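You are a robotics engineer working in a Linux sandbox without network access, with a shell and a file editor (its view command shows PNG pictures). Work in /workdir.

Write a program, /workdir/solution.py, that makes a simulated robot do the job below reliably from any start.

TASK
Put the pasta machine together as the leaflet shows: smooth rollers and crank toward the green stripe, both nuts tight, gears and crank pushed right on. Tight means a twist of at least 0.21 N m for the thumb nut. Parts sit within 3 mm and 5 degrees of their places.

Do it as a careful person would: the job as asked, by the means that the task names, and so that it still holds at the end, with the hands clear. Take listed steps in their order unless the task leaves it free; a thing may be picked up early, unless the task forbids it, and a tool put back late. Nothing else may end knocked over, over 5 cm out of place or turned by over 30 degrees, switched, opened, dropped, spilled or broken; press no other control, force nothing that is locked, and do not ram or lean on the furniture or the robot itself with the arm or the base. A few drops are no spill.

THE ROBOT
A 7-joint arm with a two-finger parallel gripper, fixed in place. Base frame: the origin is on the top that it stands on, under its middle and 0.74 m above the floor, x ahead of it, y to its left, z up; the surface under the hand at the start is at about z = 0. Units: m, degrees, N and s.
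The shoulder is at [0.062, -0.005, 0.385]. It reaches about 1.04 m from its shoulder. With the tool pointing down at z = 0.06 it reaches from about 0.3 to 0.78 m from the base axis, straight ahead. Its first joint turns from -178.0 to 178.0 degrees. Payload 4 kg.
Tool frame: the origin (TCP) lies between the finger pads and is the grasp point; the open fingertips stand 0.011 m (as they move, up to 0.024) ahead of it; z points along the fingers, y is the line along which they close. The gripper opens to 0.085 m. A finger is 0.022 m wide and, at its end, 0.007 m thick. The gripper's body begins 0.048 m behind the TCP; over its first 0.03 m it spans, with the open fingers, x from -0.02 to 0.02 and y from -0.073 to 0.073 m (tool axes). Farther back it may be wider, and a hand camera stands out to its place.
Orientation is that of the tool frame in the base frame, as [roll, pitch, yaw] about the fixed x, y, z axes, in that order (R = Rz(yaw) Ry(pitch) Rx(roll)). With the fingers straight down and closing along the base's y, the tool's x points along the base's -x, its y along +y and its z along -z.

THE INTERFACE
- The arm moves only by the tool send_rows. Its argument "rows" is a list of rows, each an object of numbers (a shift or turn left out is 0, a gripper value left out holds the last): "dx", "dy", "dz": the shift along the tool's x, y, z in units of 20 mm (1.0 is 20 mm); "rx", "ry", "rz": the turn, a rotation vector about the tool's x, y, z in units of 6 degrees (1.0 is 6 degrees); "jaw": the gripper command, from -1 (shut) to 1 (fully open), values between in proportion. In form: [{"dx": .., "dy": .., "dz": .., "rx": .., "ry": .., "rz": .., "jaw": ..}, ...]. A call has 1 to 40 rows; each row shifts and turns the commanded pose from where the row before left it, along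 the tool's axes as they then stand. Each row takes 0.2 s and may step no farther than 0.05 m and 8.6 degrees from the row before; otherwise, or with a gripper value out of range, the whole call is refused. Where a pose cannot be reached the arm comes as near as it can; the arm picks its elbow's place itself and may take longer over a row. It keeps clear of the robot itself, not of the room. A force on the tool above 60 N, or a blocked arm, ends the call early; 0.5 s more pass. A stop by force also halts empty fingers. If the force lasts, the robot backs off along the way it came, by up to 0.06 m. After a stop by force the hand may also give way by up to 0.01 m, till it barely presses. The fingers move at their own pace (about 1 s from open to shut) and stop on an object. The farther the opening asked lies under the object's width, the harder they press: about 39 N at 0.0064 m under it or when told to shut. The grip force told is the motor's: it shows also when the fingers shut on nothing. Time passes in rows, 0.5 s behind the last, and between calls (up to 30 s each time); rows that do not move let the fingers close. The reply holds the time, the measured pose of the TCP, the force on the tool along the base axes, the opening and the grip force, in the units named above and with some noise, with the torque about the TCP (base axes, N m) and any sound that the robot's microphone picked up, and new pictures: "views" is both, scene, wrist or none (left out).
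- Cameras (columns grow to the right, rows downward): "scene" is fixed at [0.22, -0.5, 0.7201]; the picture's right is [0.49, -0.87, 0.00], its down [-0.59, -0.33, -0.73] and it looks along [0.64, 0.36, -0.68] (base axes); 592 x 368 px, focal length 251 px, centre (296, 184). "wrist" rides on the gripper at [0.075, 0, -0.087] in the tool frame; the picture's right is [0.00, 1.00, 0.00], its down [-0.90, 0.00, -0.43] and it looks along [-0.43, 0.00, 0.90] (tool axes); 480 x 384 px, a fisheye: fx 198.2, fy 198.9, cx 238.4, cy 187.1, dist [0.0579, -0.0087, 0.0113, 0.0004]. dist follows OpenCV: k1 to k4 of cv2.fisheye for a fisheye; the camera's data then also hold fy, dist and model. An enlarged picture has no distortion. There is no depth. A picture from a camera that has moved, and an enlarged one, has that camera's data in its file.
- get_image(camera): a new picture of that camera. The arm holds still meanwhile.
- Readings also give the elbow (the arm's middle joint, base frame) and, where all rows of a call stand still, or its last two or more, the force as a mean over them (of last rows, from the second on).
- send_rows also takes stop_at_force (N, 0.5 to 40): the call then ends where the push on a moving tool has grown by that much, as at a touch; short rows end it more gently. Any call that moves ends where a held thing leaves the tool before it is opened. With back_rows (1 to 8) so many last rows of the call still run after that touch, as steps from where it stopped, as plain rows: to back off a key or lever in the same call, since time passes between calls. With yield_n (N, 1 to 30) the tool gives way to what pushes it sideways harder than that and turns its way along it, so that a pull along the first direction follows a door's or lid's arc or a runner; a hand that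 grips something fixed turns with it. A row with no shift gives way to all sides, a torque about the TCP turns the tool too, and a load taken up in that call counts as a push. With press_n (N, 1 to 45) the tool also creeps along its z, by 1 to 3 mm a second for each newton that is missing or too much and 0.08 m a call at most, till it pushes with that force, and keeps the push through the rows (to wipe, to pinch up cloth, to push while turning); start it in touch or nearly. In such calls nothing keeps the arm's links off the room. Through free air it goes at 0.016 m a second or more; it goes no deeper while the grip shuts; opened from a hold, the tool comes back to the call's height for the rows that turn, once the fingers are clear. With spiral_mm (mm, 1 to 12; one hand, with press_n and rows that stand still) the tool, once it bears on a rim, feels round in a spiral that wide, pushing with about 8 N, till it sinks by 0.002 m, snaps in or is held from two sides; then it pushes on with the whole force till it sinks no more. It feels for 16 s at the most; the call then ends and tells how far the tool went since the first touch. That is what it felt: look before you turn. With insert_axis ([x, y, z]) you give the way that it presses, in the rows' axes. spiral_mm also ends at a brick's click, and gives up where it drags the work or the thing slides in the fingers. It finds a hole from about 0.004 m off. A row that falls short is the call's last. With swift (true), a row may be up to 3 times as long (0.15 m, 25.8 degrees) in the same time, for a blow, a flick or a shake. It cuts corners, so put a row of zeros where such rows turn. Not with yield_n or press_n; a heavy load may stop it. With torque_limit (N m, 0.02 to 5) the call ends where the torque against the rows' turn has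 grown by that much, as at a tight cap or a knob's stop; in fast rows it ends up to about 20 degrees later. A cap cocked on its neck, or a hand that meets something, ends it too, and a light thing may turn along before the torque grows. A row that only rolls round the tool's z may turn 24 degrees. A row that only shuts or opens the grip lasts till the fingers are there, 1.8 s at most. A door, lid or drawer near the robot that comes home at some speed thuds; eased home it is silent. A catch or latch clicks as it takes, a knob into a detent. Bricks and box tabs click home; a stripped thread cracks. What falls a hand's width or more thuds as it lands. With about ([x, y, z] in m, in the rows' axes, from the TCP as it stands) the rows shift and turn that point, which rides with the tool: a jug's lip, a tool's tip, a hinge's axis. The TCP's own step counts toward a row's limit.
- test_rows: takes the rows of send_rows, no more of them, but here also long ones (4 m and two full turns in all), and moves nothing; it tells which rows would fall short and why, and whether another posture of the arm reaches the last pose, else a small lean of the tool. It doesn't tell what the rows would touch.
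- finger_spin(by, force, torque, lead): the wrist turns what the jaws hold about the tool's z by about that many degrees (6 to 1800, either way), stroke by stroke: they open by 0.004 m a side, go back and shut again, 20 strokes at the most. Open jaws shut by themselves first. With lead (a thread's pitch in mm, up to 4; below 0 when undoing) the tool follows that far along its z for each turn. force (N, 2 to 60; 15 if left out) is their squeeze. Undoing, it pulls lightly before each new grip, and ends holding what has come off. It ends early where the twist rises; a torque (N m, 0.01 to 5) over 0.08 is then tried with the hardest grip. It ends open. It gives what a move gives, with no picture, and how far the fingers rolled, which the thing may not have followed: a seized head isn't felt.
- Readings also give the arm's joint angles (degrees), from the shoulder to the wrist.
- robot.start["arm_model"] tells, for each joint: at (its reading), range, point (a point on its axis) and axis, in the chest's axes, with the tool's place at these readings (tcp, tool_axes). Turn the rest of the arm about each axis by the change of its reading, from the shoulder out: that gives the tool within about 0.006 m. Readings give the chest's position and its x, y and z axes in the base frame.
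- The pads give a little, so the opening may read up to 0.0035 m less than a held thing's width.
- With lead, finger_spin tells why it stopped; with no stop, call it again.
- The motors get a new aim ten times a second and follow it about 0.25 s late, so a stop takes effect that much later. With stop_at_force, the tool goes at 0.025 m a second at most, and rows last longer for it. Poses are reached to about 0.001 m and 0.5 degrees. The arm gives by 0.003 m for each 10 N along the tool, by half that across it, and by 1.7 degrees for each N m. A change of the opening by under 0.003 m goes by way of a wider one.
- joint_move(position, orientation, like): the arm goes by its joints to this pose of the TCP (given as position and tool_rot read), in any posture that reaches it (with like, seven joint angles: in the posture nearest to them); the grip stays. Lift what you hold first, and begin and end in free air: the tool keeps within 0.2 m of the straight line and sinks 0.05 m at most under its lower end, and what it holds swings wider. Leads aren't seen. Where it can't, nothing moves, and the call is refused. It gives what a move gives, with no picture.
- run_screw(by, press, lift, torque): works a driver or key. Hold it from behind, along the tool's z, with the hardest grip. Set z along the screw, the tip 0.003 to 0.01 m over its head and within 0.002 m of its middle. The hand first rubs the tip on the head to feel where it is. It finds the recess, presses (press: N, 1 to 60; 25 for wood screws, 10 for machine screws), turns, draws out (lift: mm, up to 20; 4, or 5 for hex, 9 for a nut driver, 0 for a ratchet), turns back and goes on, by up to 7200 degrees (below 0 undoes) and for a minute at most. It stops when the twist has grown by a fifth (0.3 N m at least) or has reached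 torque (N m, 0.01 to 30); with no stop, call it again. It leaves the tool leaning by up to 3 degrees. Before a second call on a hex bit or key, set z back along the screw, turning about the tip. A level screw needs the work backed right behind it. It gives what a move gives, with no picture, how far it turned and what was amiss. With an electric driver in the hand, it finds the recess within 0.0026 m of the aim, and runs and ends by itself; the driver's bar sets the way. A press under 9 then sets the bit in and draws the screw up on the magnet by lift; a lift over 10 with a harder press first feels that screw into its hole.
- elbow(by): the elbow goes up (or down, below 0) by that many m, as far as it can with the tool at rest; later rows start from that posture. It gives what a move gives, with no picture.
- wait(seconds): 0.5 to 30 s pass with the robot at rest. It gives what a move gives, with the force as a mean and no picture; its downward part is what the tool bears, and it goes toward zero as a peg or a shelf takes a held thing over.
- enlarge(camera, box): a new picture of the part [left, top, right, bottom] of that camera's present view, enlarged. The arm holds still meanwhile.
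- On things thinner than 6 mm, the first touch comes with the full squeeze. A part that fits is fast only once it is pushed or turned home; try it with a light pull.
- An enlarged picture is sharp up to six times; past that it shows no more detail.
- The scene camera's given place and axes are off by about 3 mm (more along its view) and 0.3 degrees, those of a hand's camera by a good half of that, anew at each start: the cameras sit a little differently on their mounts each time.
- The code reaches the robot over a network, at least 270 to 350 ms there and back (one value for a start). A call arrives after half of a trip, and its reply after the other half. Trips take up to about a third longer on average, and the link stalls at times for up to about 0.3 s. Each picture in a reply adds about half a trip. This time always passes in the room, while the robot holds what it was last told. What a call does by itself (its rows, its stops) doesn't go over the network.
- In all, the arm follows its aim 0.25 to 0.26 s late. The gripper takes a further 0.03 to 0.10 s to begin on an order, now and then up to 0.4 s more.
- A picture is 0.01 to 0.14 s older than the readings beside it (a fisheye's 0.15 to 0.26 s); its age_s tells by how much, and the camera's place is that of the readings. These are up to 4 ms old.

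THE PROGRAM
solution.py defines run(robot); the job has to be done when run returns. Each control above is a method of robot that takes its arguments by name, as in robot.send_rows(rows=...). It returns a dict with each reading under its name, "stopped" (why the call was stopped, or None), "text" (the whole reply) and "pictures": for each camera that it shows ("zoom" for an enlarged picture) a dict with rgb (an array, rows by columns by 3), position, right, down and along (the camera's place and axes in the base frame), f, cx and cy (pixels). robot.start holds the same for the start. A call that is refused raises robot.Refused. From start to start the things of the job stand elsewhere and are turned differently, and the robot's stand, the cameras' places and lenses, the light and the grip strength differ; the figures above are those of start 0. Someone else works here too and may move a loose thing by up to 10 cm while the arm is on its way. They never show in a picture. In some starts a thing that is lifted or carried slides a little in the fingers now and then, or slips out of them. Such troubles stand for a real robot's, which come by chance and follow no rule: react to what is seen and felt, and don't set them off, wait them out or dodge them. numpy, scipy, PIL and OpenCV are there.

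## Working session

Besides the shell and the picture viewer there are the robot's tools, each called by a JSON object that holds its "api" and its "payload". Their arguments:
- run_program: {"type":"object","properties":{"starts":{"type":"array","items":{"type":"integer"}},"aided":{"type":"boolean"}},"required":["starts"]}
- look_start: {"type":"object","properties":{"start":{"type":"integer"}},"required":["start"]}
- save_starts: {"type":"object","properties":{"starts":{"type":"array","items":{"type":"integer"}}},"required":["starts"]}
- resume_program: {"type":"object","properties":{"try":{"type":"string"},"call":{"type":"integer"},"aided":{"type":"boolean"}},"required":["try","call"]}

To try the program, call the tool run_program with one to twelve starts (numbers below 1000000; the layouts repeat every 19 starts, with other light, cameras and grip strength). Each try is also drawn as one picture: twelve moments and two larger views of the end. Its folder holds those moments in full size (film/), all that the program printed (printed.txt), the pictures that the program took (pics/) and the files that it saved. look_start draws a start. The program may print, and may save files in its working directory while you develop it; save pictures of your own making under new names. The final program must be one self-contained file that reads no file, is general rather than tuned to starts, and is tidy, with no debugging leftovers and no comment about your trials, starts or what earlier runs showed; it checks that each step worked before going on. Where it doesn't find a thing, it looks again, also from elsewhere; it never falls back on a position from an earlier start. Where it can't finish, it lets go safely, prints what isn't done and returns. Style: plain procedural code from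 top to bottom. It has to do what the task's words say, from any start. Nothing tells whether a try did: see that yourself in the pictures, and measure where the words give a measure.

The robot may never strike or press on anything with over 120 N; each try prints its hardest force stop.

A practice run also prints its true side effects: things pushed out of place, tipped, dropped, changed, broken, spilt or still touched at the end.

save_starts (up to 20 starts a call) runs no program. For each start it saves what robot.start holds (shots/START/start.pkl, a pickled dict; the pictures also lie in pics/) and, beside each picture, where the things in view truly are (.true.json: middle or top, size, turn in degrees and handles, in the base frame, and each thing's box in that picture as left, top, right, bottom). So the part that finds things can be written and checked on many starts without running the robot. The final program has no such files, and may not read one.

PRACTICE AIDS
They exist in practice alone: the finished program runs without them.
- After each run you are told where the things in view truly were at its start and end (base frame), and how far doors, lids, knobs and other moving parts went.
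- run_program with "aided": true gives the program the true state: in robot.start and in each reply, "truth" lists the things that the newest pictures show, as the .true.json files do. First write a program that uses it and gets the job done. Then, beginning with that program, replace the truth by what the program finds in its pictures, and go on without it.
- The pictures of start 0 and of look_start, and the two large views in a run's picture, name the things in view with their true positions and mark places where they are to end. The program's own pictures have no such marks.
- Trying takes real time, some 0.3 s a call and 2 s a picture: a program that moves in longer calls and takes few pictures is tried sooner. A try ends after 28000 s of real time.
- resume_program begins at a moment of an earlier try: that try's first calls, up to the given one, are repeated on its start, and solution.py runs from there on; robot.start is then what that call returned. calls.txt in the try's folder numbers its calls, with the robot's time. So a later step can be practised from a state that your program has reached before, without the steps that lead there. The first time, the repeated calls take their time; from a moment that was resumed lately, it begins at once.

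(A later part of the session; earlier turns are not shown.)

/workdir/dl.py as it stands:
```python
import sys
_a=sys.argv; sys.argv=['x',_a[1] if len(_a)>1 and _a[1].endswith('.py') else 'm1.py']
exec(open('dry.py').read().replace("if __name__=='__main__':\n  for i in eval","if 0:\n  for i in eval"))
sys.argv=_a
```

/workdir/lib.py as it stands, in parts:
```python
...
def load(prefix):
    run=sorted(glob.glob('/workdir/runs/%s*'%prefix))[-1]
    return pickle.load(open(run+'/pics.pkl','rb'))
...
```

```bash
cd /workdir && cat src/i_hand.py; cat src/b_shapes.py
```

```text
# ---------------------------------------------------------------- taking, checking and letting go

def draw_out():
    """Draw the held part slowly clear of what it lay on or in; returns whether it came free."""
    start, world, boxes = S["tool"], obstacles(), SHAPES[S["held"]["kind"]]["boxes"]
    paths = []
    for way in (Z, -start[:3, 2]):
        path = [shift(*way * far) @ start for far in np.arange(0.025, 0.22, 0.01)]
        clear = [clearance(placed(T @ S["grip"], boxes), world) > 0.008 for T in path[:-1]] + [True]
        paths.append(path[:clear.index(True) + 1])
    for path in sorted(paths, key=lambda path: room_for(path, S["gap"], world) < 0):
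        if not follow(path[-1:], step=0.005, stop_at_force=10) or not holding():
            return True
        follow([start], step=0.005, stop_at_force=10)
    return False


def take(part, way):
    """Grip a loose part and lift it; returns whether it is in the hand."""
    kind, G = part["kind"], way["pose"]
    part["tries"] = part.get("tries", 0) + 1
    set_gap(way["width"] + OPEN)
    travel(part["pose"] @ G @ shift(z=-BACK))
    before = part["pose"]
    close = photograph(corners_of(SHAPES[kind], before, 0.012), "close_" + kind)
    seen, share = fit_close(kind, before, [close], level_moves(part), others_than(part))
    log("  close", kind, fmt(inv(before) @ seen), "%.2f" % share)
    if share < 0.4 or apart(before, seen)[0] > 0.005:
        return False
    part["pose"] = seen
    T = seen @ G
    if follow([T @ shift(z=-0.035), T], rest=1, stop_at_force=6) and apart(S["tool"], T)[0] > 0.002:
        follow([T @ shift(z=-BACK)])
        return False
    off = untwist(inv(S["tool"]) @ T) * [1, 0, 1, 0, 1, 0]
    set_gap(0)
    S["held"], S["grip"], S["width"] = part, twist(off) @ inv(G), way["width"]
    if not holding() or (part["astray"] and not draw_out()):
        let_go(OPEN)
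        return False
    if not part["astray"]:
        follow([shift(z=0.025) @ S["tool"]], step=0.008)
    still_holding()
    part["tries"] = 0
    return True


def let_go(opening=0.006):
    """Open the fingers a little and draw them back."""
    set_gap(S["width"] + opening)
    S["held"] = None
    follow([S["tool"] @ shift(z=-0.04)], step=0.012)


def check_grip():
    """Measure from a picture how the held part sits between the fingers; returns whether it has slid."""
    kind, T = S["held"]["kind"], S["tool"] @ S["grip"]
    deepest = {"frame": 0.026, "chute": 0.016}.get(kind, 0.006)
    view = photograph(corners_of(SHAPES[kind], T, 0.008), "held_" + kind)
    pads = inv(T) @ tool_of(view) @ shift(z=fingertip(S["gap"]) - 0.006)
    x, y, z = pads[:3, :3].T
    free = np.array([np.r_[x, 0, 0, 0], np.r_[z, 0, 0, 0], np.r_[np.cross(pads[:3, 3], y), y]])
    others = others_than(S["held"])
    seen, share = fit_close(kind, T, [view], free, others, 0.0003)
    ranges = span(0.012, 0.001), np.arange(-0.002, deepest, 0.001), span(0.24, 0.02)
    starts = [T] + ([] if kind in TEETH or share > 0.75 else slide_to_edges(SHAPES[kind], T, [view], ranges, free, others, 2.5))
    moved, better = max((fit_close(kind, start, [view], free, others, 0.002) for start in starts), key=lambda result: result[1])
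    log("  held", kind, fmt(inv(pads) @ inv(T) @ seen @ pads), "%.2f" % share, fmt(inv(pads) @ inv(T) @ moved @ pads), "%.2f" % better)
    if better > share + 0.1:
        seen, share = moved, better
    slid = untwist(inv(pads) @ inv(T) @ seen @ pads)
    if share < 0.45 or (abs(slid[0]) < 0.0012 and abs(slid[2]) < 0.002 and abs(slid[4]) < np.radians(1.5)):
        return False
    S["grip"] = inv(tool_of(view)) @ seen
    log("  SLID")
    return True


def entry_of(goal):
    return shift(*goal["entry"]) @ goal["pose"] @ inv(S["grip"])


def bring(goal):
    """Carry the held part to where it enters its goal."""
    travel(entry_of(goal))
    check_grip()


def set_down(goal):
    """Put the held part on the table."""
    bring(goal)
    follow([shift(z=0.004) @ goal["pose"] @ inv(S["grip"])], step=0.005, stop_at_force=4)
    follow([shift(z=-0.001) @ goal["pose"] @ inv(S["grip"])], step=0.001, stop_at_force=2)
    part = S["held"]
    let_go(OPEN)
    part.update(as_it_lies(part["kind"], goal["pose"]))


def put_back():
    """Open the hand; what is still in it is first brought back toward its old place and lowered till it rests."""
    part = S["held"]
    if S["gap"] > 0.003:
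        S["width"] = S["gap"]
        with contextlib.suppress(Trouble):
            travel(entry_of({"pose": part["pose"], "entry": Z * 0.04}))
        follow([shift(z=-S["tool"][2, 3]) @ S["tool"]], step=0.004, stop_at_force=3)
    part["pose"] = S["tool"] @ S["grip"]
    let_go(OPEN)
    return part


def shift_aside(part, ways, world):
    """Move a part to a free spot from which it can be taken in one of the ways; returns whether that could be tried."""
    kind = part["kind"]
    plan = way_to_free_spot(part, shifting_grasps(kind), kind, ways, world)
    log("stage", kind, plan and (fmt(plan[0]["pose"] @ DOWN), fmt(inv(S["machine"]) @ plan[1]["pose"])))
    if plan is not None and take(part, plan[0]):
        set_down(plan[1])
    return plan is not None


def stand_up(part, ways, world):
    """Tip a gear onto its rim at a free spot; returns whether that could be tried."""
    slants = [tipping(cost, yaw, tilt) for tilt, cost in ((-50, 0), (-44, 4), (42, 10), (48, 10)) for yaw in range(0, 360, 20)]
    plan = way_to_free_spot(part, slants, "wheel", ways, world)
    log("stand", plan and (fmt(plan[0]["pose"] @ DOWN), fmt(inv(S["machine"]) @ plan[1]["spot"])))
    if plan is not None and take(part, plan[0]):
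        set_down(plan[1])
    return plan is not None


def lay_down(part):
    """Bring a part that is astray to a free spot, right way up or else on a side from which it can be set right."""
    world, kind = obstacles(part), part["kind"]
    options = ways_to_rest(kind) + [(None, [rest]) for rest in resting(kind, Y, (-90, 90)) if kind in ("frame", "bar")]
    for name, rests in options:
        holds = holds_from_any_side(kind, part["pose"], rests)
        holds = list(itertools.islice((hold for hold in holds if room_to_pick(kind, part["pose"], hold, world) >= 0.001), 40))
        if name is not None:
            onward = [way for way in grasps(name) or shifting_grasps(name) if way["cost"] < 15]
        else:
            onward = holds and [dict(hold, pose=rests[0] @ hold["pose"]) for hold in holds_from_any_side(kind, rests[0], options[0][1])[:10]]
        plan = way_to_free_spot(part, holds, name or kind, onward, world)
        log("stage lay", name, len(holds), plan and (plan[0]["width"], round(plan[0]["cost"]), fmt(plan[0]["pose"] @ DOWN), fmt(inv(S["machine"]) @ plan[1]["pose"])))
        if plan is not None:
            if take(part, plan[0]):
                set_down(plan[1])
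            return True
    return False


def slide_chute(part, ways, world):
    """Slide the chute over the table by its fin till it can be taken; returns whether that could be tried."""
    options = [(far * side, grips) for grips in (ways, grasps("chute")) for far in np.arange(0.03, 0.22, 0.015) for side in (1, -1)]
    for far, grips in options:
        path = [part["pose"] @ shift(y=k) for k in np.linspace(0, far, 7)]
        eaves = [apply(T, [(x, y, 0) for x in span(0.064, 0.016) for y in (-0.055, 0.055)]) for T in path[1:]]
        ends = [path[-1] @ shift(y=-k * np.sign(far)) for k in (0, 0.012)]
        if room_on_table(np.array(eaves), world).min() < 0.004 or not all(can_pick("chute", T, grips, world) for T in ends):
            continue
        for G, gap in astride_fin():
            hands = [T @ G for T in path]
            if room_for(hands + [hands[k] @ shift(z=-BACK) for k in (0, -1)], gap, world) < 0.004:
                continue
            log("stage drag%d" % (far * 1000), fmt(G @ DOWN))
            set_gap(gap)
            travel(hands[0] @ shift(z=-BACK))
            if not follow([hands[0]], step=0.005, stop_at_force=5):
                follow([hands[-1]], step=0.005, stop_at_force=12)
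                part["pose"] = shift(*(S["tool"] - hands[0])[:2, 3]) @ part["pose"] @ shift(y=-0.005 * np.sign(far))
            follow([S["tool"] @ shift(z=-0.04)], step=0.012)
            return True
    return False


def clear_round(part):
    """Shift the nearest loose neighbour well away from a part; returns whether that could be tried."""
    own = footprint(part["kind"], part["pose"])
    kept_free = placed(shift(*middle_of(part)[:2]), [box((-220, 220), (-220, 220), (0, 2))])
    near = [other for other in others_than(part) if not (other["fitted"] or other["astray"] or other["kind"] == "leaflet")]
    near.sort(key=lambda other: (clearance(own, footprint(other["kind"], other["pose"])), apart(other["pose"], part["pose"])[0]))
    for other in near[:3]:
        easy = [way for way in shifting_grasps(other["kind"]) if way["cost"] < 15]
        if in_sight(other) and shift_aside(other, easy, joined([obstacles(other), kept_free])):
            return True
    return False


def fetch(kind, goals):
    """Take a part of a kind so that it can go to one of the goals, by way of a free spot if need be; returns that goal."""
    awkward = []
    for attempt in range(14):
        if not loose_parts(kind):
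            find_again(kind, [])
        parts = [part for part in loose_parts(kind) if not any(part is other for other in awkward)]
        if not parts:
            break
        part = min(parts, key=lambda part: (not part["astray"], part["kind"] != kind, apart(part["pose"], goals[0]["pose"])[0]))
        if part.get("tries", 0) > 1 or not in_sight(part):
            find_again(kind, [forget(part)])
            continue
        world = obstacles(part)
        fitting = [dict(goal, pose=goal["pose"] @ CRANK_OVER) for goal in goals] if part["kind"] == "crank over" else goals
        plan = best_way(part, grasps(part["kind"]), fitting)
        log("plan", part["kind"], fmt(inv(S["machine"]) @ part["pose"]), plan and (fmt(plan[0]["pose"] @ DOWN), fmt(inv(S["machine"]) @ plan[1]["pose"])))
        if plan is not None:
            if take(part, plan[0]):
                return plan[1]
            continue
        if part["astray"]:
            tried = lay_down(part)
        elif part["kind"] == "gear":
            tried = stand_up(part, suited(kind, goals, world), world) or shift_aside(part, shifting_grasps("gear")[:1], world)
        else:
            ways = suited(part["kind"], fitting, world)
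            tried = shift_aside(part, ways, world) or kind == "chute" and slide_chute(part, ways, world)
        if not tried and (len(parts) > 1 or not clear_round(part)):
            awkward.append(part)
    raise Trouble("it could not be taken")


# ---------------------------------------------------------------- shapes of the parts (written in mm)
# A shape has edges to look for (lines, rings, the sides of rods), convex solids that hide them
# and boxes that the hand keeps clear of. A part lies on its z = 0.

def new_shape():
    return {"lines": [], "rings": [], "rods": [], "solids": [], "boxes": []}


def add_lines(shape, corners, closed=True):
    corners = np.array(corners, float) * MM
    for i in range(len(corners) - (0 if closed else 1)):
        shape["lines"].append((corners[i], corners[(i + 1) % len(corners)]))


def add_ring(shape, middle, axis, radius):
    shape["rings"].append((np.array(middle) * MM, axis, radius * MM))


def add_prism(shape, profile, x):
    for end in x:
        add_lines(shape, [(end, y, z) for y, z in profile])
    for y, z in profile:
        add_lines(shape, [(x[0], y, z), (x[1], y, z)], False)


def box(x, y, z):
    return np.sort(np.array([x, y, z], float), axis=1).T * MM


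def box_solid(corners):
    return np.vstack([np.eye(3), -np.eye(3)]), np.r_[corners[1], -corners[0]]


def add_block(shape, x, y, z, edges=True):
    shape["boxes"].append(box(x, y, z))
    shape["solids"].append(box_solid(box(x, y, z)))
    if edges:
        add_prism(shape, [(y[0], z[0]), (y[1], z[0]), (y[1], z[1]), (y[0], z[1])], x)


def add_rod(shape, a, b, radius, rims=(True, True)):
    axis = unit(np.array(b, float) - a)
    for end, rim in zip((a, b), rims):
        if rim:
            add_ring(shape, end, axis, radius)
    a, b, radius = np.array(a) * MM, np.array(b) * MM, radius * MM
    shape["rods"].append((a, b, radius))
    u, v = across(axis)
    angles = np.arange(12) * np.pi / 6
    normals = np.outer(np.cos(angles), u) + np.outer(np.sin(angles), v)
    shape["solids"].append((np.vstack([normals, axis, -axis]), np.r_[normals @ a + 0.966 * radius, axis @ b, -axis @ a]))
    width = radius * (1 - np.abs(axis))
    shape["boxes"].append(np.array([np.minimum(a, b) - width, np.maximum(a, b) + width]))


def base_shape():
    shape = new_shape()
    add_block(shape, (-107, 107), (-74.7, 74.7), (0, 10), False)
    add_lines(shape, [(-107, -74.7, 10), (107, -74.7, 10), (107, 74.7, 10), (-107, 74.7, 10)])
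    for side in (-1, 1):
        add_lines(shape, [(60 * side, -62.5, 10.2), (60 * side, -73, 10.2)], False)
        add_rod(shape, (80 * side, 0, 10), (80 * side, 0, 168.8), 4, (False, False))
        add_ring(shape, (80 * side, 0, 169.8), Z, 3)
    return shape


def frame_shape():
    shape = new_shape()
    profile = [(-62, 5), (-62, 124)]
    for y in (-47, -22, 22, 47):
        profile += [(y - 6.8, 124), (y - 4.55, 119), (y - 4.55, 101), (y + 4.55, 101), (y + 4.55, 119), (y + 6.8, 124)]
    add_prism(shape, profile + [(62, 124), (62, 5)], (-8, 8))
    add_ring(shape, (0, 0, 124), Z, 4.55)
    add_block(shape, (-14, 14), (-62, 62), (0, 4))
    for y, z in (((-62, 62), (0, 18)), ((-62, 62), (82, 101)), ((-62, -48), (18, 82)), ((-12, 12), (18, 82)), ((48, 62), (18, 82))):
        add_block(shape, (-8, 8), y, z, False)
    for side in (-1, 1):
        add_prism(shape, [(12 * side, 18), (48 * side, 18), (48 * side, 82), (12 * side, 82)], (-8, 8))
    for y in ((-62, -51.6), (-42.4, -26.6), (-17.4, 17.4), (26.6, 42.4), (51.6, 62)):
        add_block(shape, (-8, 8), y, (101, 124), False)
    return shape


def chute_shape():
    shape = new_shape()
    add_prism(shape, [(-55, 0), (-55, 4), (-6, 42), (-6, 62), (6, 62), (6, 42), (55, 4), (55, 0)], (-64, 64))
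    add_block(shape, (-64, 64), (-6, 6), (0, 62), False)
    slope = unit(np.array([0, 38, 49]))
    depth = slope @ [0, 55, 4]
    shape["solids"].append((np.array([slope, slope * [1, -1, 1], X, -X, -Z]), np.array([depth, depth, 64, 64, 0]) * MM))
    shape["boxes"] += [box((-64, 64), (-y, y), (0, z)) for y, z in ((55, 17), (38, 30), (22, 42))]
    return shape


def roller_shape():
    shape = new_shape()
    add_rod(shape, (-71, 0, 12), (71, 0, 12), 12)
    for side in (-1, 1):
        add_rod(shape, (71 * side, 0, 12), (108 * side, 0, 12), 4, (False, True))
    return shape


def bar_shape():
    shape = new_shape()
    add_block(shape, (-8, 8), (-62, 62), (13.5, 22.5))
    add_ring(shape, (0, 0, 22.5), Z, 4.85)
    for y in (-47, -22, 22, 47):
        add_block(shape, (-8, 8), (y - 3.8, y + 3.8), (0, 13.5))
    return shape


def tie_shape():
    shape = new_shape()
    add_block(shape, (-94, 94), (-9, 9), (0, 10))
    for side in (-1, 1):
        add_ring(shape, (80 * side, 0, 10), Z, 4.8)
    return shape


def nut_shape():
    shape = new_shape()
    add_rod(shape, (0, 0, 0), (0, 0, 14), 13.7)
    for z in (0, 14):
        add_ring(shape, (0, 0, z), Z, 4.3)
    return shape


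def moved_shape(shape, T):
    """A shape in other axes, which must lie square to its own."""
    R = T[:3, :3]
    return {"lines": [apply(T, line) for line in shape["lines"]],
            "rings": [(apply(T, middle), R @ axis, radius) for middle, axis, radius in shape["rings"]],
            "rods": [(apply(T, a), apply(T, b), radius) for a, b, radius in shape["rods"]],
            "solids": [(normals @ R.T, offsets + normals @ R.T @ T[:3, 3]) for normals, offsets in shape["solids"]],
            "boxes": [np.sort(apply(T, corners), axis=0) for corners in shape["boxes"]]}


def wheel_shape(spin=None):
    """A gear that stands on its rim: plain, or with its teeth turned by so many degrees."""
    shape = new_shape()
    add_rod(shape, (-7, 0, 12), (7, 0, 12), 13 if spin is None else 11, (spin is None,) * 2)
    shape["boxes"] = [box((-7, 7), (-12, 12), (0, 24))]
    for side in (-1, 1):
        add_ring(shape, (7 * side, 0, 12), X, 4.3)
    if spin is not None:
        shape["rods"] = []
        teeth = [shift(z=0.012) @ turn(X, spin + k * 360 / 14) for k in range(14)]
        flanks = np.array([(0, 10.7, -1.4), (0, 13.4, -0.8), (0, 13.4, 0.8), (0, 10.7, 1.4)]) * MM
        add_prism(shape, np.vstack([apply(T, flanks) for T in teeth])[:, 1:] / MM, (-7, 7))
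        tooth = dict(new_shape(), solids=[box_solid(box((-7, 7), (0, 13.4), (-1, 1)))])
        shape["solids"] += [moved_shape(tooth, T)["solids"][0] for T in teeth]
    return shape


def crank_shape():
    shape = new_shape()
    add_rod(shape, (0, 0, 10), (28, 0, 10), 10)
    add_block(shape, (23, 28), (8, 78), (3.5, 16.5))
    add_rod(shape, (28.5, 70, 10), (74.3, 70, 10), 9.9)
    add_ring(shape, (78, 70, 10), X, 7)
    shape["boxes"][-1][1, 0] = 0.078
    return shape


def leaflet_shape():
    shape = new_shape()
    add_lines(shape, [(-210, 60, 110), (-210, 0, 2), (210, 0, 2), (210, 60, 110)], False)
    shape["boxes"] += [box((-213, 213), (0.52 * z - 5, 230), (z, z + 36)) for z in range(0, 288, 36)]
    return shape


ON_RIM = shift(z=0.012) @ turn(Y, 90) @ shift(z=-0.007)
CRANK_OVER = shift(z=0.01) @ turn(X, 180) @ shift(z=-0.01)
OTHER_WAY_UP = {"wheel": ON_RIM, "crank over": CRANK_OVER}
SHAPES = {"base": base_shape(), "frame": frame_shape(), "chute": chute_shape(), "smooth": roller_shape(),
          "grooved": roller_shape(), "bar": bar_shape(), "tie": tie_shape(), "nut": nut_shape(), "wheel": wheel_shape(),
          "gear": moved_shape(wheel_shape(), inv(ON_RIM)), "crank": crank_shape(),
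          "crank over": moved_shape(crank_shape(), CRANK_OVER), "leaflet": leaflet_shape()}
NAMES = {"frame": "side frame", "chute": "chute", "smooth": "smooth roller", "grooved": "grooved roller", "bar": "bearing bar",
         "tie": "tie bar", "nut": "thumb nut", "gear": "gear", "crank": "crank"}
TEETH = {"wheel": [wheel_shape(spin) for spin in np.arange(0, 25, 1.5)]}
TEETH["gear"] = [moved_shape(shape, inv(ON_RIM)) for shape in TEETH["wheel"]]


def fingertip(gap):
    """How far the fingertips stand ahead of the tool's origin."""
    return 0.011 + 0.057 * (np.sqrt(1 - ((gap / 2 - 0.0053) / 0.057) ** 2) - 0.76)


def finger_boxes(gap):
    tip, half = fingertip(gap) / MM, gap / 2 / MM
    boxes = []
    for side in (-1, 1):
        boxes += [box((-11, 11), (side * half, side * (half + 7)), (tip - 38, tip)),
                  box((-8, 8), (side * half, side * (half + 14)), (tip - 40, tip - 6)),
                  box((-15, 15), (side * half, side * (half + 31)), (tip - 62, tip - 38)),
                  box((-20, 20), (side * min(half, 15), side * min(half + 42, 75)), (-52, tip - 60))]
    return boxes


def hand_boxes(gap):
    wide = min(58 + gap / 3 / MM, 75)
    return finger_boxes(gap) + [box((-20, 20), (-wide, wide), (-98, -48)), box((-40, 40), (-44, 44), (-150, -96)),
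                                box((-57, -33), (-35, 35), (-123, -83)), box((62, 99), (-15, 15), (-118, -81)),
                                box((30, 88), (-47, 47), (-200, -128)), box((-48, 48), (-48, 48), (-360, -150))]


def placed(T, boxes):
    """Boxes as middles, axes and half sizes in the base frame."""
    boxes = np.array(boxes)
    return apply(T, boxes.mean(1)), np.tile(T[:3, :3].T, (len(boxes), 1, 1)), (boxes[:, 1] - boxes[:, 0]) / 2


def joined(groups):
    return tuple(np.concatenate(items) for items in zip(*groups))


def clearance(first, second):
    """The least gap between two sets of placed boxes (by separating axes); below 0 they overlap."""
    reach = np.linalg.norm(first[2], axis=1)[:, None] + np.linalg.norm(second[2], axis=1)
    i, j = np.nonzero(np.linalg.norm(first[0][:, None] - second[0], axis=2) < reach + 0.04)
    if not len(i):
        return 0.04
    a, b = first[1][i], second[1][j]
    mixed = np.cross(a[:, :, None], b[:, None]).reshape(-1, 9, 3)
    axes = np.concatenate([a, b, unit(mixed + 1e-9 * a[:, :1])], axis=1)
    gaps = np.abs(np.einsum("nkd,nd->nk", axes, first[0][i] - second[0][j]))
    gaps -= np.einsum("nke,ne->nk", np.abs(axes @ a.transpose(0, 2, 1)), first[2][i])
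    gaps -= np.einsum("nke,ne->nk", np.abs(axes @ b.transpose(0, 2, 1)), second[2][j])
    return min(gaps.max(1).min(), 0.04)
```

```bash
cd /workdir && cat lg.sh ck.py st.py; for r in 22 23 25 27 34; do echo "=== $r"; cat runs/023_start$r/printed.txt | cut -c1-250 | tail -12; grep -n "DOUBT\|MISHAP\|blocked\|TROUBLE" runs/023_start$r/log.txt | cut -c1-260 | tail -12; done
```

```text
#!/bin/bash
# lg.sh RUN [from-mark] : log without routine motion lines
f=$(ls -d runs/$1* | tail -1)/log.txt
sed -n "/MARK ${2:-}/,\$p" $f | grep -v "^   still" | awk '/^    #/ { if ($0 ~ /stopped|went|refus|spiral|click|thud|sound|crack|fell|slid/) print; next } {print}' | cut -c1-${W:-230}
import sys,glob,re,collections,numpy as np
D=collections.defaultdict(list)
for run in sorted(glob.glob('runs/%s*'%sys.argv[1])):
    step=None
    for l in open(run+'/log.txt'):
        if l.startswith('== MARK'): step=l.split()[2]
        m=re.match(r'  check (\S+) \((.*?) \|(.*?)\) (\S+) machine \((.*?) \|.*\) (\S+)',l)
        if m:
            d=np.linalg.norm([float(x) for x in m[2].split()]); e=np.linalg.norm([float(x) for x in m[5].split()])
            D[re.sub(r'\d','',step)].append((float(m[4]),d,float(m[6]),e,run[-2:]+step[-1]))
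for k,v in D.items():
    a=np.array([x[:4] for x in v]); print(k,len(v),'share',np.percentile(a[:,0],[0,10,50]).round(2),'off',np.percentile(a[:,1],[50,90,100]).round(1),'whole',np.percentile(a[:,2],[0,50]).round(2),'moff',np.percentile(a[:,3],[50,100]).round(1),[(x[4],x[0],round(x[1],1)) for x in v if x[0]<0.5 or x[1]>2.8 or x[3]>2.8][:14])
# exec this: state(run, mark) loads S from a run's marks, with the fake robot
exec(open('dl.py').read())
from collections import Counter
def state(run,name):
    run=sorted(glob.glob('runs/%s*'%run))[-1]
    S.clear(); S.update(pickle.loads(pickle.load(open(run+'/marks.pkl','rb'))[name][1])); S['robot']=Fake(); S['robot'].T=S['tool']; S['robot'].gap=S['gap']; S.setdefault('table',S['machine'])
def why(kind,place,way,world):
    T=place@way['pose']
    way_in=[T,T@shift(z=-0.015),T@shift(z=-0.035),T@shift(z=-BACK),shift(z=0.025)@T]
    for U in way_in:
        if joints_for(U) is None:
            q=joints_for(U,90)
            return 'ik' if q is None else 'j'+''.join(str(k+1) for k in range(7) if not JOINT_LOW[k]<q[k]<JOINT_HIGH[k])
    for U in way_in:
        mb=moving_boxes(U,way['width']+OPEN,False)
        if clearance(mb,world)<0.001:
            for j in range(len(world[0])):
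                for i in range(len(mb[0])):
                    if clearance(tuple(a[i:i+1] for a in mb),tuple(a[j:j+1] for a in world))<0.001: return 'h%d-w%d@%s'%(i,j,np.round(apply(inv(S['machine']),world[0][j])*1000).astype(int))
    return 'ok' if room_to_pick(kind,place,way,world)>=0.001 else 'own'
def why_put(goal,hold,world):
    T = goal["pose"] @ hold.get("lying", np.eye(4)) @ hold["pose"]
    way = [shift(*(goal["entry"] * k)) @ T for k in (1, 0.5, 0.15, 0)] + [shift(*move) @ T for move in goal.get("onward", [])[::3]]
    way+=[way[-1] @ shift(z=-0.02), way[-1] @ shift(z=-0.04)]
    for U in way:
        if joints_for(U) is None:
            q=joints_for(U,90)
            return 'ik' if q is None else 'j'+''.join(str(k+1) for k in range(7) if not JOINT_LOW[k]<q[k]<JOINT_HIGH[k])
    for U in way:
        mb=moving_boxes(U,hold['width']+0.006,False)
        if clearance(mb,world)<0.001:
            for j in range(len(world[0])):
                for i in range(len(mb[0])):
                    if clearance(tuple(a[i:i+1] for a in mb),tuple(a[j:j+1] for a in world))<0.001: return 'h%d-w%d@%s'%(i,j,np.round(apply(inv(S['machine']),world[0][j])*1000).astype(int))
    return 'ok'
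=== 22
mishap chute T it did not go in chute
mishap chute T it did not go in chute
mishap roller1 D  smooth
mishap gear4 D  wheel
doubt final
mishap final T the hand was stopped on its way: stopped in row 8: the arm w None
mishap final T it could not be taken None
TROUBLE final Trouble('the hand was stopped on its way: stopped in row 7: the arm was blocked (hand on something outside); the commanded pose is now the measured one')
142:MISHAP Trouble('it did not go in') chute
231:MISHAP Trouble('it did not go in') chute
339:MISHAP Dropped('it slipped from the fingers') smooth
837:MISHAP Dropped('it slipped from the fingers') wheel
959:DOUBT
1002:    #925 t2514 (623.3 -390.2 271.8 | 2.7 3.0 89.3) F [-5.2  0.8  2.1] M [ 0.13 -0.25  0.2 ] g84.8/0 q 62 62 -14 28 16 88 -24 the wrist leant on something, up to 30 N stops so far: 1 stopped in row 8: the arm was blocked (hand on something outside)
1004:MISHAP Trouble('the hand was stopped on its way: stopped in row 8: the arm was blocked (hand on something outside); the commanded pose is now the measured one') None
1060:MISHAP Trouble('it could not be taken') None
1096:    #1058 t2792 (622.3 -391.4 269.6 | 3.4 2.6 87.6) F [-4.2 -0.1 -0.9] M [-0.02 -0.06  0.07] g84.2/0 q 63 63 -7 26 10 90 -24 the wrist leant on something, up to 28 N stops so far: 2 stopped in row 7: the arm was blocked (hand on something outside)
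1098:TROUBLE Traceback (most recent call last):
1133:<run_path>.Trouble: the hand was stopped on its way: stopped in row 7: the arm was blocked (hand on something outside); the commanded pose is now the measured one
=== 23
doubt final
mishap final T the hand was stopped on its way: stopped in row 9: the arm w None
mishap final T the hand was stopped on its way: stopped in row 8: the arm w None
TROUBLE final Trouble('the hand was stopped on its way: stopped in row 8: the arm was blocked (hand on something outside); the commanded pose is now the measured one')
564:DOUBT
615:    #512 t1523 (629.5 -599.1 267.9 | 38.9 12.5 -171.5) F [-1.8  0.4 -0.4] M [-0.03 -0.2   0.09] g85.1/0 q 52 69 -20 30 13 43 80 stops so far: 1 stopped in row 9: the arm was blocked (hand on something outside)
617:MISHAP Trouble('the hand was stopped on its way: stopped in row 9: the arm was blocked (hand on something outside); the commanded pose is now the measured one') None
652:    #565 t1627 (622.2 -390.1 269.5 | 3.1 2.6 86.9) F [-2.8  0.6 -1. ] M [-0.03 -0.23  0.02] g84.8/0 q 64 63 -4 27 7 89 -24 the wrist leant on something, up to 27 N stops so far: 2 stopped in row 8: the arm was blocked (hand on something outside)
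654:MISHAP Trouble('the hand was stopped on its way: stopped in row 8: the arm was blocked (hand on something outside); the commanded pose is now the measured one') None
691:    #620 t1735 (622.0 -387.2 269.2 | 3.3 2.0 86.0) F [-4.5  0.7  0.4] M [-0.03 -0.1   0.16] g84.4/0 q 69 63 18 28 -12 90 -19 the wrist leant on something, up to 25 N stops so far: 3 stopped in row 8: the arm was blocked (hand on something outside)
693:TROUBLE Traceback (most recent call last):
728:<run_path>.Trouble: the hand was stopped on its way: stopped in row 8: the arm was blocked (hand on something outside); the commanded pose is now the measured one
=== 25
doubt nut1
doubt final
mishap final T it could not be taken None
mishap final T the hand was stopped on its way: stopped in row 4: the force None
TROUBLE final Trouble('the hand was stopped on its way: stopped in row 3: the force on the tool passed its limit at 69 N (the readings are from after the stop); the commanded pose is now the measured one')
376:DOUBT
673:DOUBT
716:MISHAP Trouble('it could not be taken') None
756:MISHAP Trouble('the hand was stopped on its way: stopped in row 4: the force on the tool passed its limit at 69 N (the readings are from after the stop); the commanded pose is now the measured one') None
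801:TROUBLE Traceback (most recent call last):
=== 27
doubt final
mishap final T the hand was stopped on its way: stopped in row 10: the arm  None
mishap final T the hand was stopped on its way: stopped in row 8: the arm w None
TROUBLE final Trouble('the hand was stopped on its way: stopped in row 10: the arm was blocked (hand on something outside); the commanded pose is now the measured one')
623:DOUBT
665:    #571 t1690 (646.0 -300.4 225.9 | 5.4 -1.1 -2.4) F [-2.4 -0.9 -2.1] M [ 0.05 -0.19  0.  ] g31.6/0 q 70 55 10 52 -12 78 -108 stops so far: 1 stopped in row 10: the arm was blocked (hand on something outside)
667:MISHAP Trouble('the hand was stopped on its way: stopped in row 10: the arm was blocked (hand on something outside); the commanded pose is now the measured one') None
704:    #626 t1796 (624.0 -385.9 270.6 | 3.1 2.2 87.4) F [-4.1  0.7  0.1] M [ 0.01 -0.15  0.06] g84.5/0 q 66 63 8 27 -4 89 -20 the wrist leant on something, up to 28 N stops so far: 2 stopped in row 8: the arm was blocked (hand on something outside)
706:MISHAP Trouble('the hand was stopped on its way: stopped in row 8: the arm was blocked (hand on something outside); the commanded pose is now the measured one') None
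837:    #787 t2196 (645.5 -278.2 197.7 | 8.2 -1.2 -3.6) F [-1.6  0.6 -2.5] M [ 0.03 -0.21 -0.04] g32.1/0 q 73 56 18 57 -19 76 -105 the wrist leant on something, up to 29 N stops so far: 3 stopped in row 10: the arm was blocked (hand on something outside)
839:TROUBLE Traceback (most recent call last):
870:<run_path>.Trouble: the hand was stopped on its way: stopped in row 10: the arm was blocked (hand on something outside); the commanded pose is now the measured one
=== 34
doubt final
TROUBLE final Trouble('the hand was stopped on its way: stopped in row 8: the arm was blocked (hand on something outside); the commanded pose is now the measured one')
593:DOUBT
630:    #525 t1560 (624.3 -250.4 272.1 | 1.3 -0.1 75.7) F [-6.4  1.2  5.4] M [ 0.01 -0.38  0.02] g84.8/0 q 70 45 -6 64 5 72 -45 stops so far: 1 stopped in row 8: the arm was blocked (hand on something outside)
632:TROUBLE Traceback (most recent call last):
661:<run_path>.Trouble: the hand was stopped on its way: stopped in row 8: the arm was blocked (hand on something outside); the commanded pose is now the measured one
```

```bash
cd /workdir && sed -n 945,1004p runs/023_start22/log.txt | cut -c1-220; ls runs/023_start22 runs/023_start22/film; grep "^cal" runs/023_start22/log.txt | head -3
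```

```text
    #852 t2354 (167.4 -50.3 105.9 | 0.1 -20.7 -179.8) F [-0.6  0.6 -0.2] M [0.   0.04 0.  ] g12.1/0 q 16 42 -9 126 81 25 35
    #853 t2359 (148.6 -46.6 161.3 | -0.2 -0.4 -179.8) F [-0.4  0.1 -0.2] M [-0.01 -0.03 -0.04] g12.1/0 q -18 40 -34 112 35 40 97
    #854 t2361 (146.7 -46.8 133.1 | 0.1 -0.0 -179.8) F [ 0.4 -0.1 -0.2] M [ 0.02  0.01 -0.01] g12.1/0 q -16 43 -32 112 38 36 95
    #855 t2365 (127.8 -47.5 133.6 | 0.1 0.2 179.8) F [ 1.3 -0.8 -0.2] M [ 0.01 -0.03 -0.02] g12.1/0 q -18 44 -32 110 37 38 98 stopped in row 16: FORCE
  pushed to 116.8
    #856 t2367 (146.4 -47.0 174.5 | -0.3 -0.1 179.8) F [0.  0.1 0.1] M [ 0.1  -0.    0.01] g12.1/0 q -19 39 -36 110 34 42 98
  check crank (0.6 0.5 -0.3 | 0.3 0.0 0.0) 0.65 machine (0.8 -0.3 0.0 | 0.0 0.0 0.1) 0.73
== MARK final call 857 real 2910
    #858 t2370 (146.9 -47.2 174.1 | -0.3 -0.1 179.8) F [-0.5 -0.9 -0.6] M [ 0.01 -0.04  0.  ] g12.1/0 q -8 35 -19 111 18 38 112 short: row 1
    #859 t2375 (-176.9 37.8 243.4 | 0.2 0.0 150.1) F [-0.4  0.1 -0.2] M [0.01 0.01 0.01] g12.1/0 q -28 52 -12 56 10 73 123
  check wheel (-0.8 2.0 3.6 | 0.0 0.0 0.0) 0.89 machine (0.5 0.3 0.0 | 0.0 0.0 0.1) 0.71
  check wheel (-1.0 1.9 0.2 | 0.0 0.0 0.0) 0.83 machine (0.5 0.2 0.0 | 0.0 0.0 0.1) 0.73
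  check wheel (-1.0 -0.3 -0.5 | 0.0 0.0 0.0) 0.87 machine (0.5 0.2 0.0 | 0.0 0.0 0.1) 0.74
  check wheel (0.3 1.1 -0.6 | 0.0 0.0 0.0) 0.83 machine (0.4 0.2 0.0 | 0.0 0.0 0.1) 0.73
DOUBT
    #864 t2386 (-29.1 5.5 236.3 | -0.1 0.3 168.4) F [-0.1 -0.2 -0.1] M [ 0.01  0.04 -0.01] g12.1/0 q -25 39 -18 86 13 58 126
    #865 t2388 (-29.3 5.5 236.0 | -0.2 0.4 168.4) F [ 0.3  0.4 -0.2] M [ 0.01 -0.01  0.04] g84.8/0 q -25 39 -18 86 13 58 126
    #869 t2393 (7.4 28.6 242.8 | 0.1 0.0 78.5) F [0.  1.6 1.1] M [-0.01 -0.01 -0.01] g84.8/0 q -10 31 5 96 -3 52 51
    #870 t2394 (7.5 28.6 242.7 | 0.1 0.0 78.5) F [-0.6  0.3 -0.6] M [ 0.05 -0.02  0.01] g84.8/0 q -10 31 5 96 -3 52 51
    #874 t2400 (29.5 -6.1 240.6 | -0.1 0.1 -11.3) F [ 0.3  0.6 -0.2] M [ 0.01 -0.01  0.05] g84.8/0 q 11 34 30 97 -20 54 -30
    #875 t2401 (29.6 -6.2 240.7 | -0.1 0.1 -11.3) F [-0.4 -0.1  0.6] M [ 0.06  0.01 -0.04] g84.8/0 q 11 34 30 97 -20 54 -30
    #879 t2404 (29.5 -6.2 240.7 | -0.1 0.1 -11.3) F [ 0.6  0.4 -0.1] M [ 0.01 -0.01  0.05] g84.8/0 q 5 32 20 97 -13 53 -35 short: row 1
    #880 t2410 (-6.4 -28.9 239.4 | -0.1 -0.1 -101.6) F [-0.  -0.3  0.2] M [ 0.    0.04 -0.02] g84.8/0 q 16 41 43 88 -31 62 -112
    #881 t2411 (-6.4 -28.9 239.7 | -0.1 -0.1 -101.5) F [0.  0.7 0. ] M [-0.02 -0.01  0.04] g84.8/0 q 16 41 43 88 -31 62 -112
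cal (540.4 -95.9 0.0 | 0.0 0.0 135.1) 0.8957654723127035 [-0.4022  0.8784 -2.8615] [-0.0788  0.156   0.0984]
    #885 t2416 (-7.1 -28.1 239.2 | -0.1 -0.1 -101.5) F [ 0.1 -0.2 -0.6] M [ 0.    0.   -0.02] g84.8/0 q -6 36 5 88 -4 56 -134 short: row 1
    #886 t2419 (-116.3 -121.0 264.4 | -0.1 0.1 -105.3) F [ 0.2  0.6 -0.4] M [ 0.01 -0.01 -0.01] g84.8/0 q -6 55 6 45 -5 80 -140
    #887 t2420 (-116.2 -120.9 264.6 | -0.1 0.1 -105.2) F [-0.6 -0.8 -1. ] M [ 0.02  0.01 -0.04] g84.8/0 q -6 55 6 45 -5 80 -140
    #889 t2422 (-213.1 -41.1 263.4 | 0.4 -0.1 -105.2) F [-0.1 -0.4  0. ] M [0.01 0.01 0.  ] g84.8/0 q -17 65 7 23 -6 92 -130
    #891 t2426 (-77.1 26.5 260.1 | -0.1 0.1 -105.2) F [ 0.4 -1.1  0.2] M [-0.   -0.03 -0.03] g84.8/0 q -15 39 6 78 -4 63 -129
    #892 t2427 (-75.0 23.7 265.6 | -0.1 0.1 -105.2) F [ 1.3  0.4 -0.4] M [ 0.03 -0.    0.  ] g84.8/0 q -14 38 6 78 -4 64 -129
    #894 t2431 (51.4 -165.3 266.4 | -0.1 0.1 -104.8) F [-1.3  0.9  0.5] M [-0.04 -0.01  0.  ] g84.8/0 q 9 41 6 73 -4 66 -152
    #896 t2434 (-114.9 -189.9 263.0 | 0.2 -0.4 -105.3) F [-0.4 -0.4  0.3] M [-0.03  0.    0.  ] g84.8/0 q -2 65 7 23 -7 92 -145
    found gear (-123.4 218.6 15.0 | 152.7 -50.8 -51.6) share 0.30 merit -0.11
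    found gear (-83.8 232.5 25.0 | -41.7 55.3 137.8) share 0.24 merit -0.10
    found gear (-129.6 231.2 33.6 | -79.9 -28.5 101.3) share 0.45 merit -0.16
    found gear (-124.5 220.0 6.7 | -19.3 -10.7 169.8) share 0.30 merit 0.01
    #898 t2457 (-114.7 -190.0 263.1 | 0.2 -0.4 -105.2) F [0.8 0.5 0.2] M [-0.02  0.02 -0.02] g84.8/0 q -2 65 7 24 -7 92 -145
    #899 t2460 (-277.9 -163.9 335.4 | -20.5 12.7 -32.4) F [ 0.9  0.1 -1. ] M [ 0.03 -0.    0.  ] g84.8/0 q -12 63 1 19 1 74 -63
    #901 t2464 (-58.9 -164.6 353.5 | 0.1 -0.1 -15.1) F [-0.4  0.9  0. ] M [-0.02  0.01  0.  ] g84.8/0 q -3 51 -4 37 4 92 -59
    #902 t2466 (-56.2 -171.0 353.0 | 0.1 -0.1 -15.1) F [-0.4  0.8 -0.1] M [-0.01  0.01  0.04] g84.8/0 q -3 51 -4 36 4 93 -60
    #904 t2470 (203.6 -153.0 352.2 | -0.2 0.4 -0.1) F [-0.3  0.1 -0.8] M [-0.01  0.01 -0.04] g84.8/0 q 13 25 -9 85 4 70 -68
    #906 t2473 (455.3 -110.4 353.7 | -0.1 0.0 29.9) F [ 0.2 -0.4  1. ] M [-0.02 -0.02 -0.01] g84.8/0 q 35 15 -22 101 6 66 -73
    #908 t2476 (433.4 -8.8 352.6 | -0.1 0.0 29.8) F [-0.5 -0.2  0.3] M [-0.01 -0.01 -0.02] g84.8/0 q 29 1 -21 116 0 63 -65
    #910 t2480 (189.8 86.2 352.0 | 0.4 0.1 -29.8) F [-0.4 -1.   0. ] M [ 0.01 -0.04  0.03] g84.8/0 q 1 1 6 116 0 63 -70
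    #912 t2484 (-79.0 78.5 356.3 | -0.1 -0.2 -45.1) F [0.3 1.1 0.3] M [-0.   -0.01  0.  ] g84.8/0 q -16 31 12 73 -7 76 -61
    #913 t2485 (-78.0 75.6 351.5 | -0.1 -0.2 -45.1) F [ 0.1 -0.   0.8] M [ 0.01  0.02 -0.04] g84.8/0 q -16 32 12 74 -7 75 -62
    #915 t2489 (-374.4 69.9 343.6 | -20.1 13.6 -47.6) F [ 0.3  0.1 -0.3] M [ 0.03 -0.03 -0.04] g84.8/0 q -27 62 14 21 -11 74 -58
    #917 t2502 (556.9 -228.3 291.7 | 0.1 -0.1 44.9) F [-0.2 -0.4  0.7] M [ 0.04 -0.    0.  ] g84.8/0 q 58 34 -7 80 4 65 -65
    #918 t2503 (556.7 -228.6 291.6 | 0.1 -0.1 44.9) F [-0.8 -0.2 -1.2] M [-0.02  0.05  0.01] g84.8/0 q 58 34 -7 80 4 65 -65
   still wheel 0.00
   moved wheel [(np.float64(0.4204740822315216), '(482.8 650.7 0.0 | 0.0 0.0 135.1)')]
    #920 t2507 (570.2 -402.3 293.4 | 0.1 0.1 89.9) F [-0.1 -0.2 -0.1] M [-0.03  0.   -0.06] g84.8/0 q 57 65 -12 18 12 97 -16
   still wheel 0.00
   moved wheel [(np.float64(0.41745907068252563), '(292.2 525.5 0.0 | 0.0 0.0 135.1)')]
    #922 t2510 (568.8 -403.2 264.2 | 0.1 0.1 89.8) F [-0.2  0.4 -0.6] M [-0.01  0.04  0.  ] g84.8/0 q 56 65 -12 25 11 91 -16
    #923 t2511 (568.8 -403.2 264.3 | 0.1 0.1 89.8) F [ 0.5 -0.1 -0.5] M [0.03 0.01 0.  ] g84.8/0 q 56 65 -12 25 11 91 -16
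    #925 t2514 (623.3 -390.2 271.8 | 2.7 3.0 89.3) F [-5.2  0.8  2.1] M [ 0.13 -0.25  0.2 ] g84.8/0 q 62 62 -14 28 16 88 -24 the wrist leant on something, up to 30 N stops so far: 1 stopped in row 8: the arm was blocked 
    #926 t2515 (622.4 -390.2 272.5 | 3.7 3.1 88.9) F [-2.9 -0.1  2.5] M [ 0.03 -0.21  0.1 ] g84.8/0 q 62 63 -13 28 16 89 -24 stops so far: 1
MISHAP Trouble('the hand was stopped on its way: stopped in row 8: the arm was blocked (hand on something outside); the commanded pose is now the measured one') None
runs/023_start22:
calls.txt
film
film.png
log.txt
marks.pkl
pics
pics.pkl
printed.txt
solution.py

runs/023_start22/film:
00_0s.png
01_50s.png
02_129s.png
03_225s.png
04_357s.png
05_574s.png
06_926s.png
07_1147s.png
08_1504s.png
09_1901s.png
10_2338s.png
11_2795s.png
cal (540.4 -95.7 0.0 | 0.0 0.0 135.1) 0.8731475992886781 [-0.2987  0.4755 -3.2743] [-0.1781  0.1455  0.1536]
cal (540.6 -96.0 0.0 | 0.0 0.0 135.2) 0.8711314053779807 [-0.3768  0.5362 -3.8451] [-0.1904  0.1714  0.0947]
cal (540.5 -96.0 0.0 | 0.0 0.0 135.2) 0.8756864702945582 [-0.3992  0.5922 -3.8278] [-0.182   0.2036  0.0252]
```

```bash
cd /workdir && cat show.py lib.py; python3 - <<'E'
import pickle
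p=pickle.load(open('runs/023_start22/pics.pkl','rb'))
print([k for k in p][-70:])
E
```

```text
exec(open('lib.py').read())
import fnmatch
# show.py RUN cols scale pattern... : pictures with the held part / named kind overlaid
P=load(sys.argv[1]); S['mount']=P['info']['mount']; S['machine']=P['info']['machine']
ims=[]
for pat in sys.argv[4:]:
  for n,p in P.items():
    if not fnmatch.fnmatch(n,pat) or n=='info': continue
    v=vw(p); items=[]
    if '_held' in n: items=[(p['held'],p['tool']@p['grip'])]
    if '_close' in n or '_check' in n: items=[(q['kind'],q['pose']) for q in p['parts'] if q['kind']==n.split('_')[-1]]
    im=overlay(v,items,float(sys.argv[3])); cv2.putText(im,n,(5,15),0,0.5,(0,255,255),1); ims.append(im)
sheet(ims,int(sys.argv[2]))
import glob,pickle,sys,time
for f in sorted(glob.glob('/workdir/src/[a-z]_*.py'))+['/workdir/src/dbg.py']:
    exec(compile(open(f).read(),f,'exec'))
def log(*a): print(*a)
def load(prefix):
    run=sorted(glob.glob('/workdir/runs/%s*'%prefix))[-1]
    return pickle.load(open(run+'/pics.pkl','rb'))
def vw(p):
    S['gap']=p.get('gap',0.085); return view_of(p)
def overlay(v,items,sc=2,gain=1.3,crop=None):
    im=cv2.resize(np.clip(v['rgb'][:,:,::-1]*gain,0,255).astype(np.uint8),None,fx=sc,fy=sc,interpolation=cv2.INTER_CUBIC)
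    for k,T in items:
        pts,d=visible_edges(SHAPES[k],T,v,step=0.003)
        for u in project(v,apply(inv(camera_of(v))@T,pts)):
            cv2.circle(im,(int(round((u[0]+.5)*sc-.5)),int(round((u[1]+.5)*sc-.5))),1,(0,255,0),-1)
    return im
def sheet(ims,cols):
    ims=list(ims); h=max(i.shape[0] for i in ims); w=max(i.shape[1] for i in ims)
    ims=[np.pad(i,((0,h-i.shape[0]),(0,w-i.shape[1]),(0,0))) for i in ims]
    while len(ims)%cols: ims.append(np.zeros_like(ims[0]))
    cv2.imwrite('/workdir/tmp/a.png',np.vstack([np.hstack(ims[j:j+cols]) for j in range(0,len(ims),cols)]))
['276_survey', '277_survey', '278_again', '279_again', '280_round', '281_mishap', '282_cal', '283_caltip', '284_caltip', '285_cal', '286_caltip', '287_caltip', '288_cal', '289_caltip', '290_caltip', '291_cal', '292_caltip', '293_caltip', '294_survey', '295_survey', '296_survey', '297_survey', '298_survey', '299_survey', '300_survey', '301_survey', '302_again', '303_round', '304_round', '305_round', '306_round', '307_round', '308_survey', '309_survey', '310_survey', '311_survey', '312_survey', '313_survey', '314_survey', '315_survey', '316_again', '317_again', '318_mishap', '319_cal', '320_caltip', '321_caltip', '322_cal', '323_caltip', '324_caltip', '325_cal', '326_caltip', '327_caltip', '328_cal', '329_caltip', '330_caltip', '331_survey', '332_survey', '333_survey', '334_survey', '335_survey', '336_survey', '337_survey', '338_survey', '339_again', '340_close_wheel', '341_again', '342_round', 'info', '343_trouble', '344_trouble']
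```

```bash
cd /workdir && python3 show.py 023_start22 3 1.0 '27[1-9]_*' '280_round' '344_trouble' >/dev/null; python3 -c "
import cv2
a=cv2.imread('runs/023_start22/film/11_2795s.png'); print(a.shape)"
```

```text
(400, 640, 3)
```

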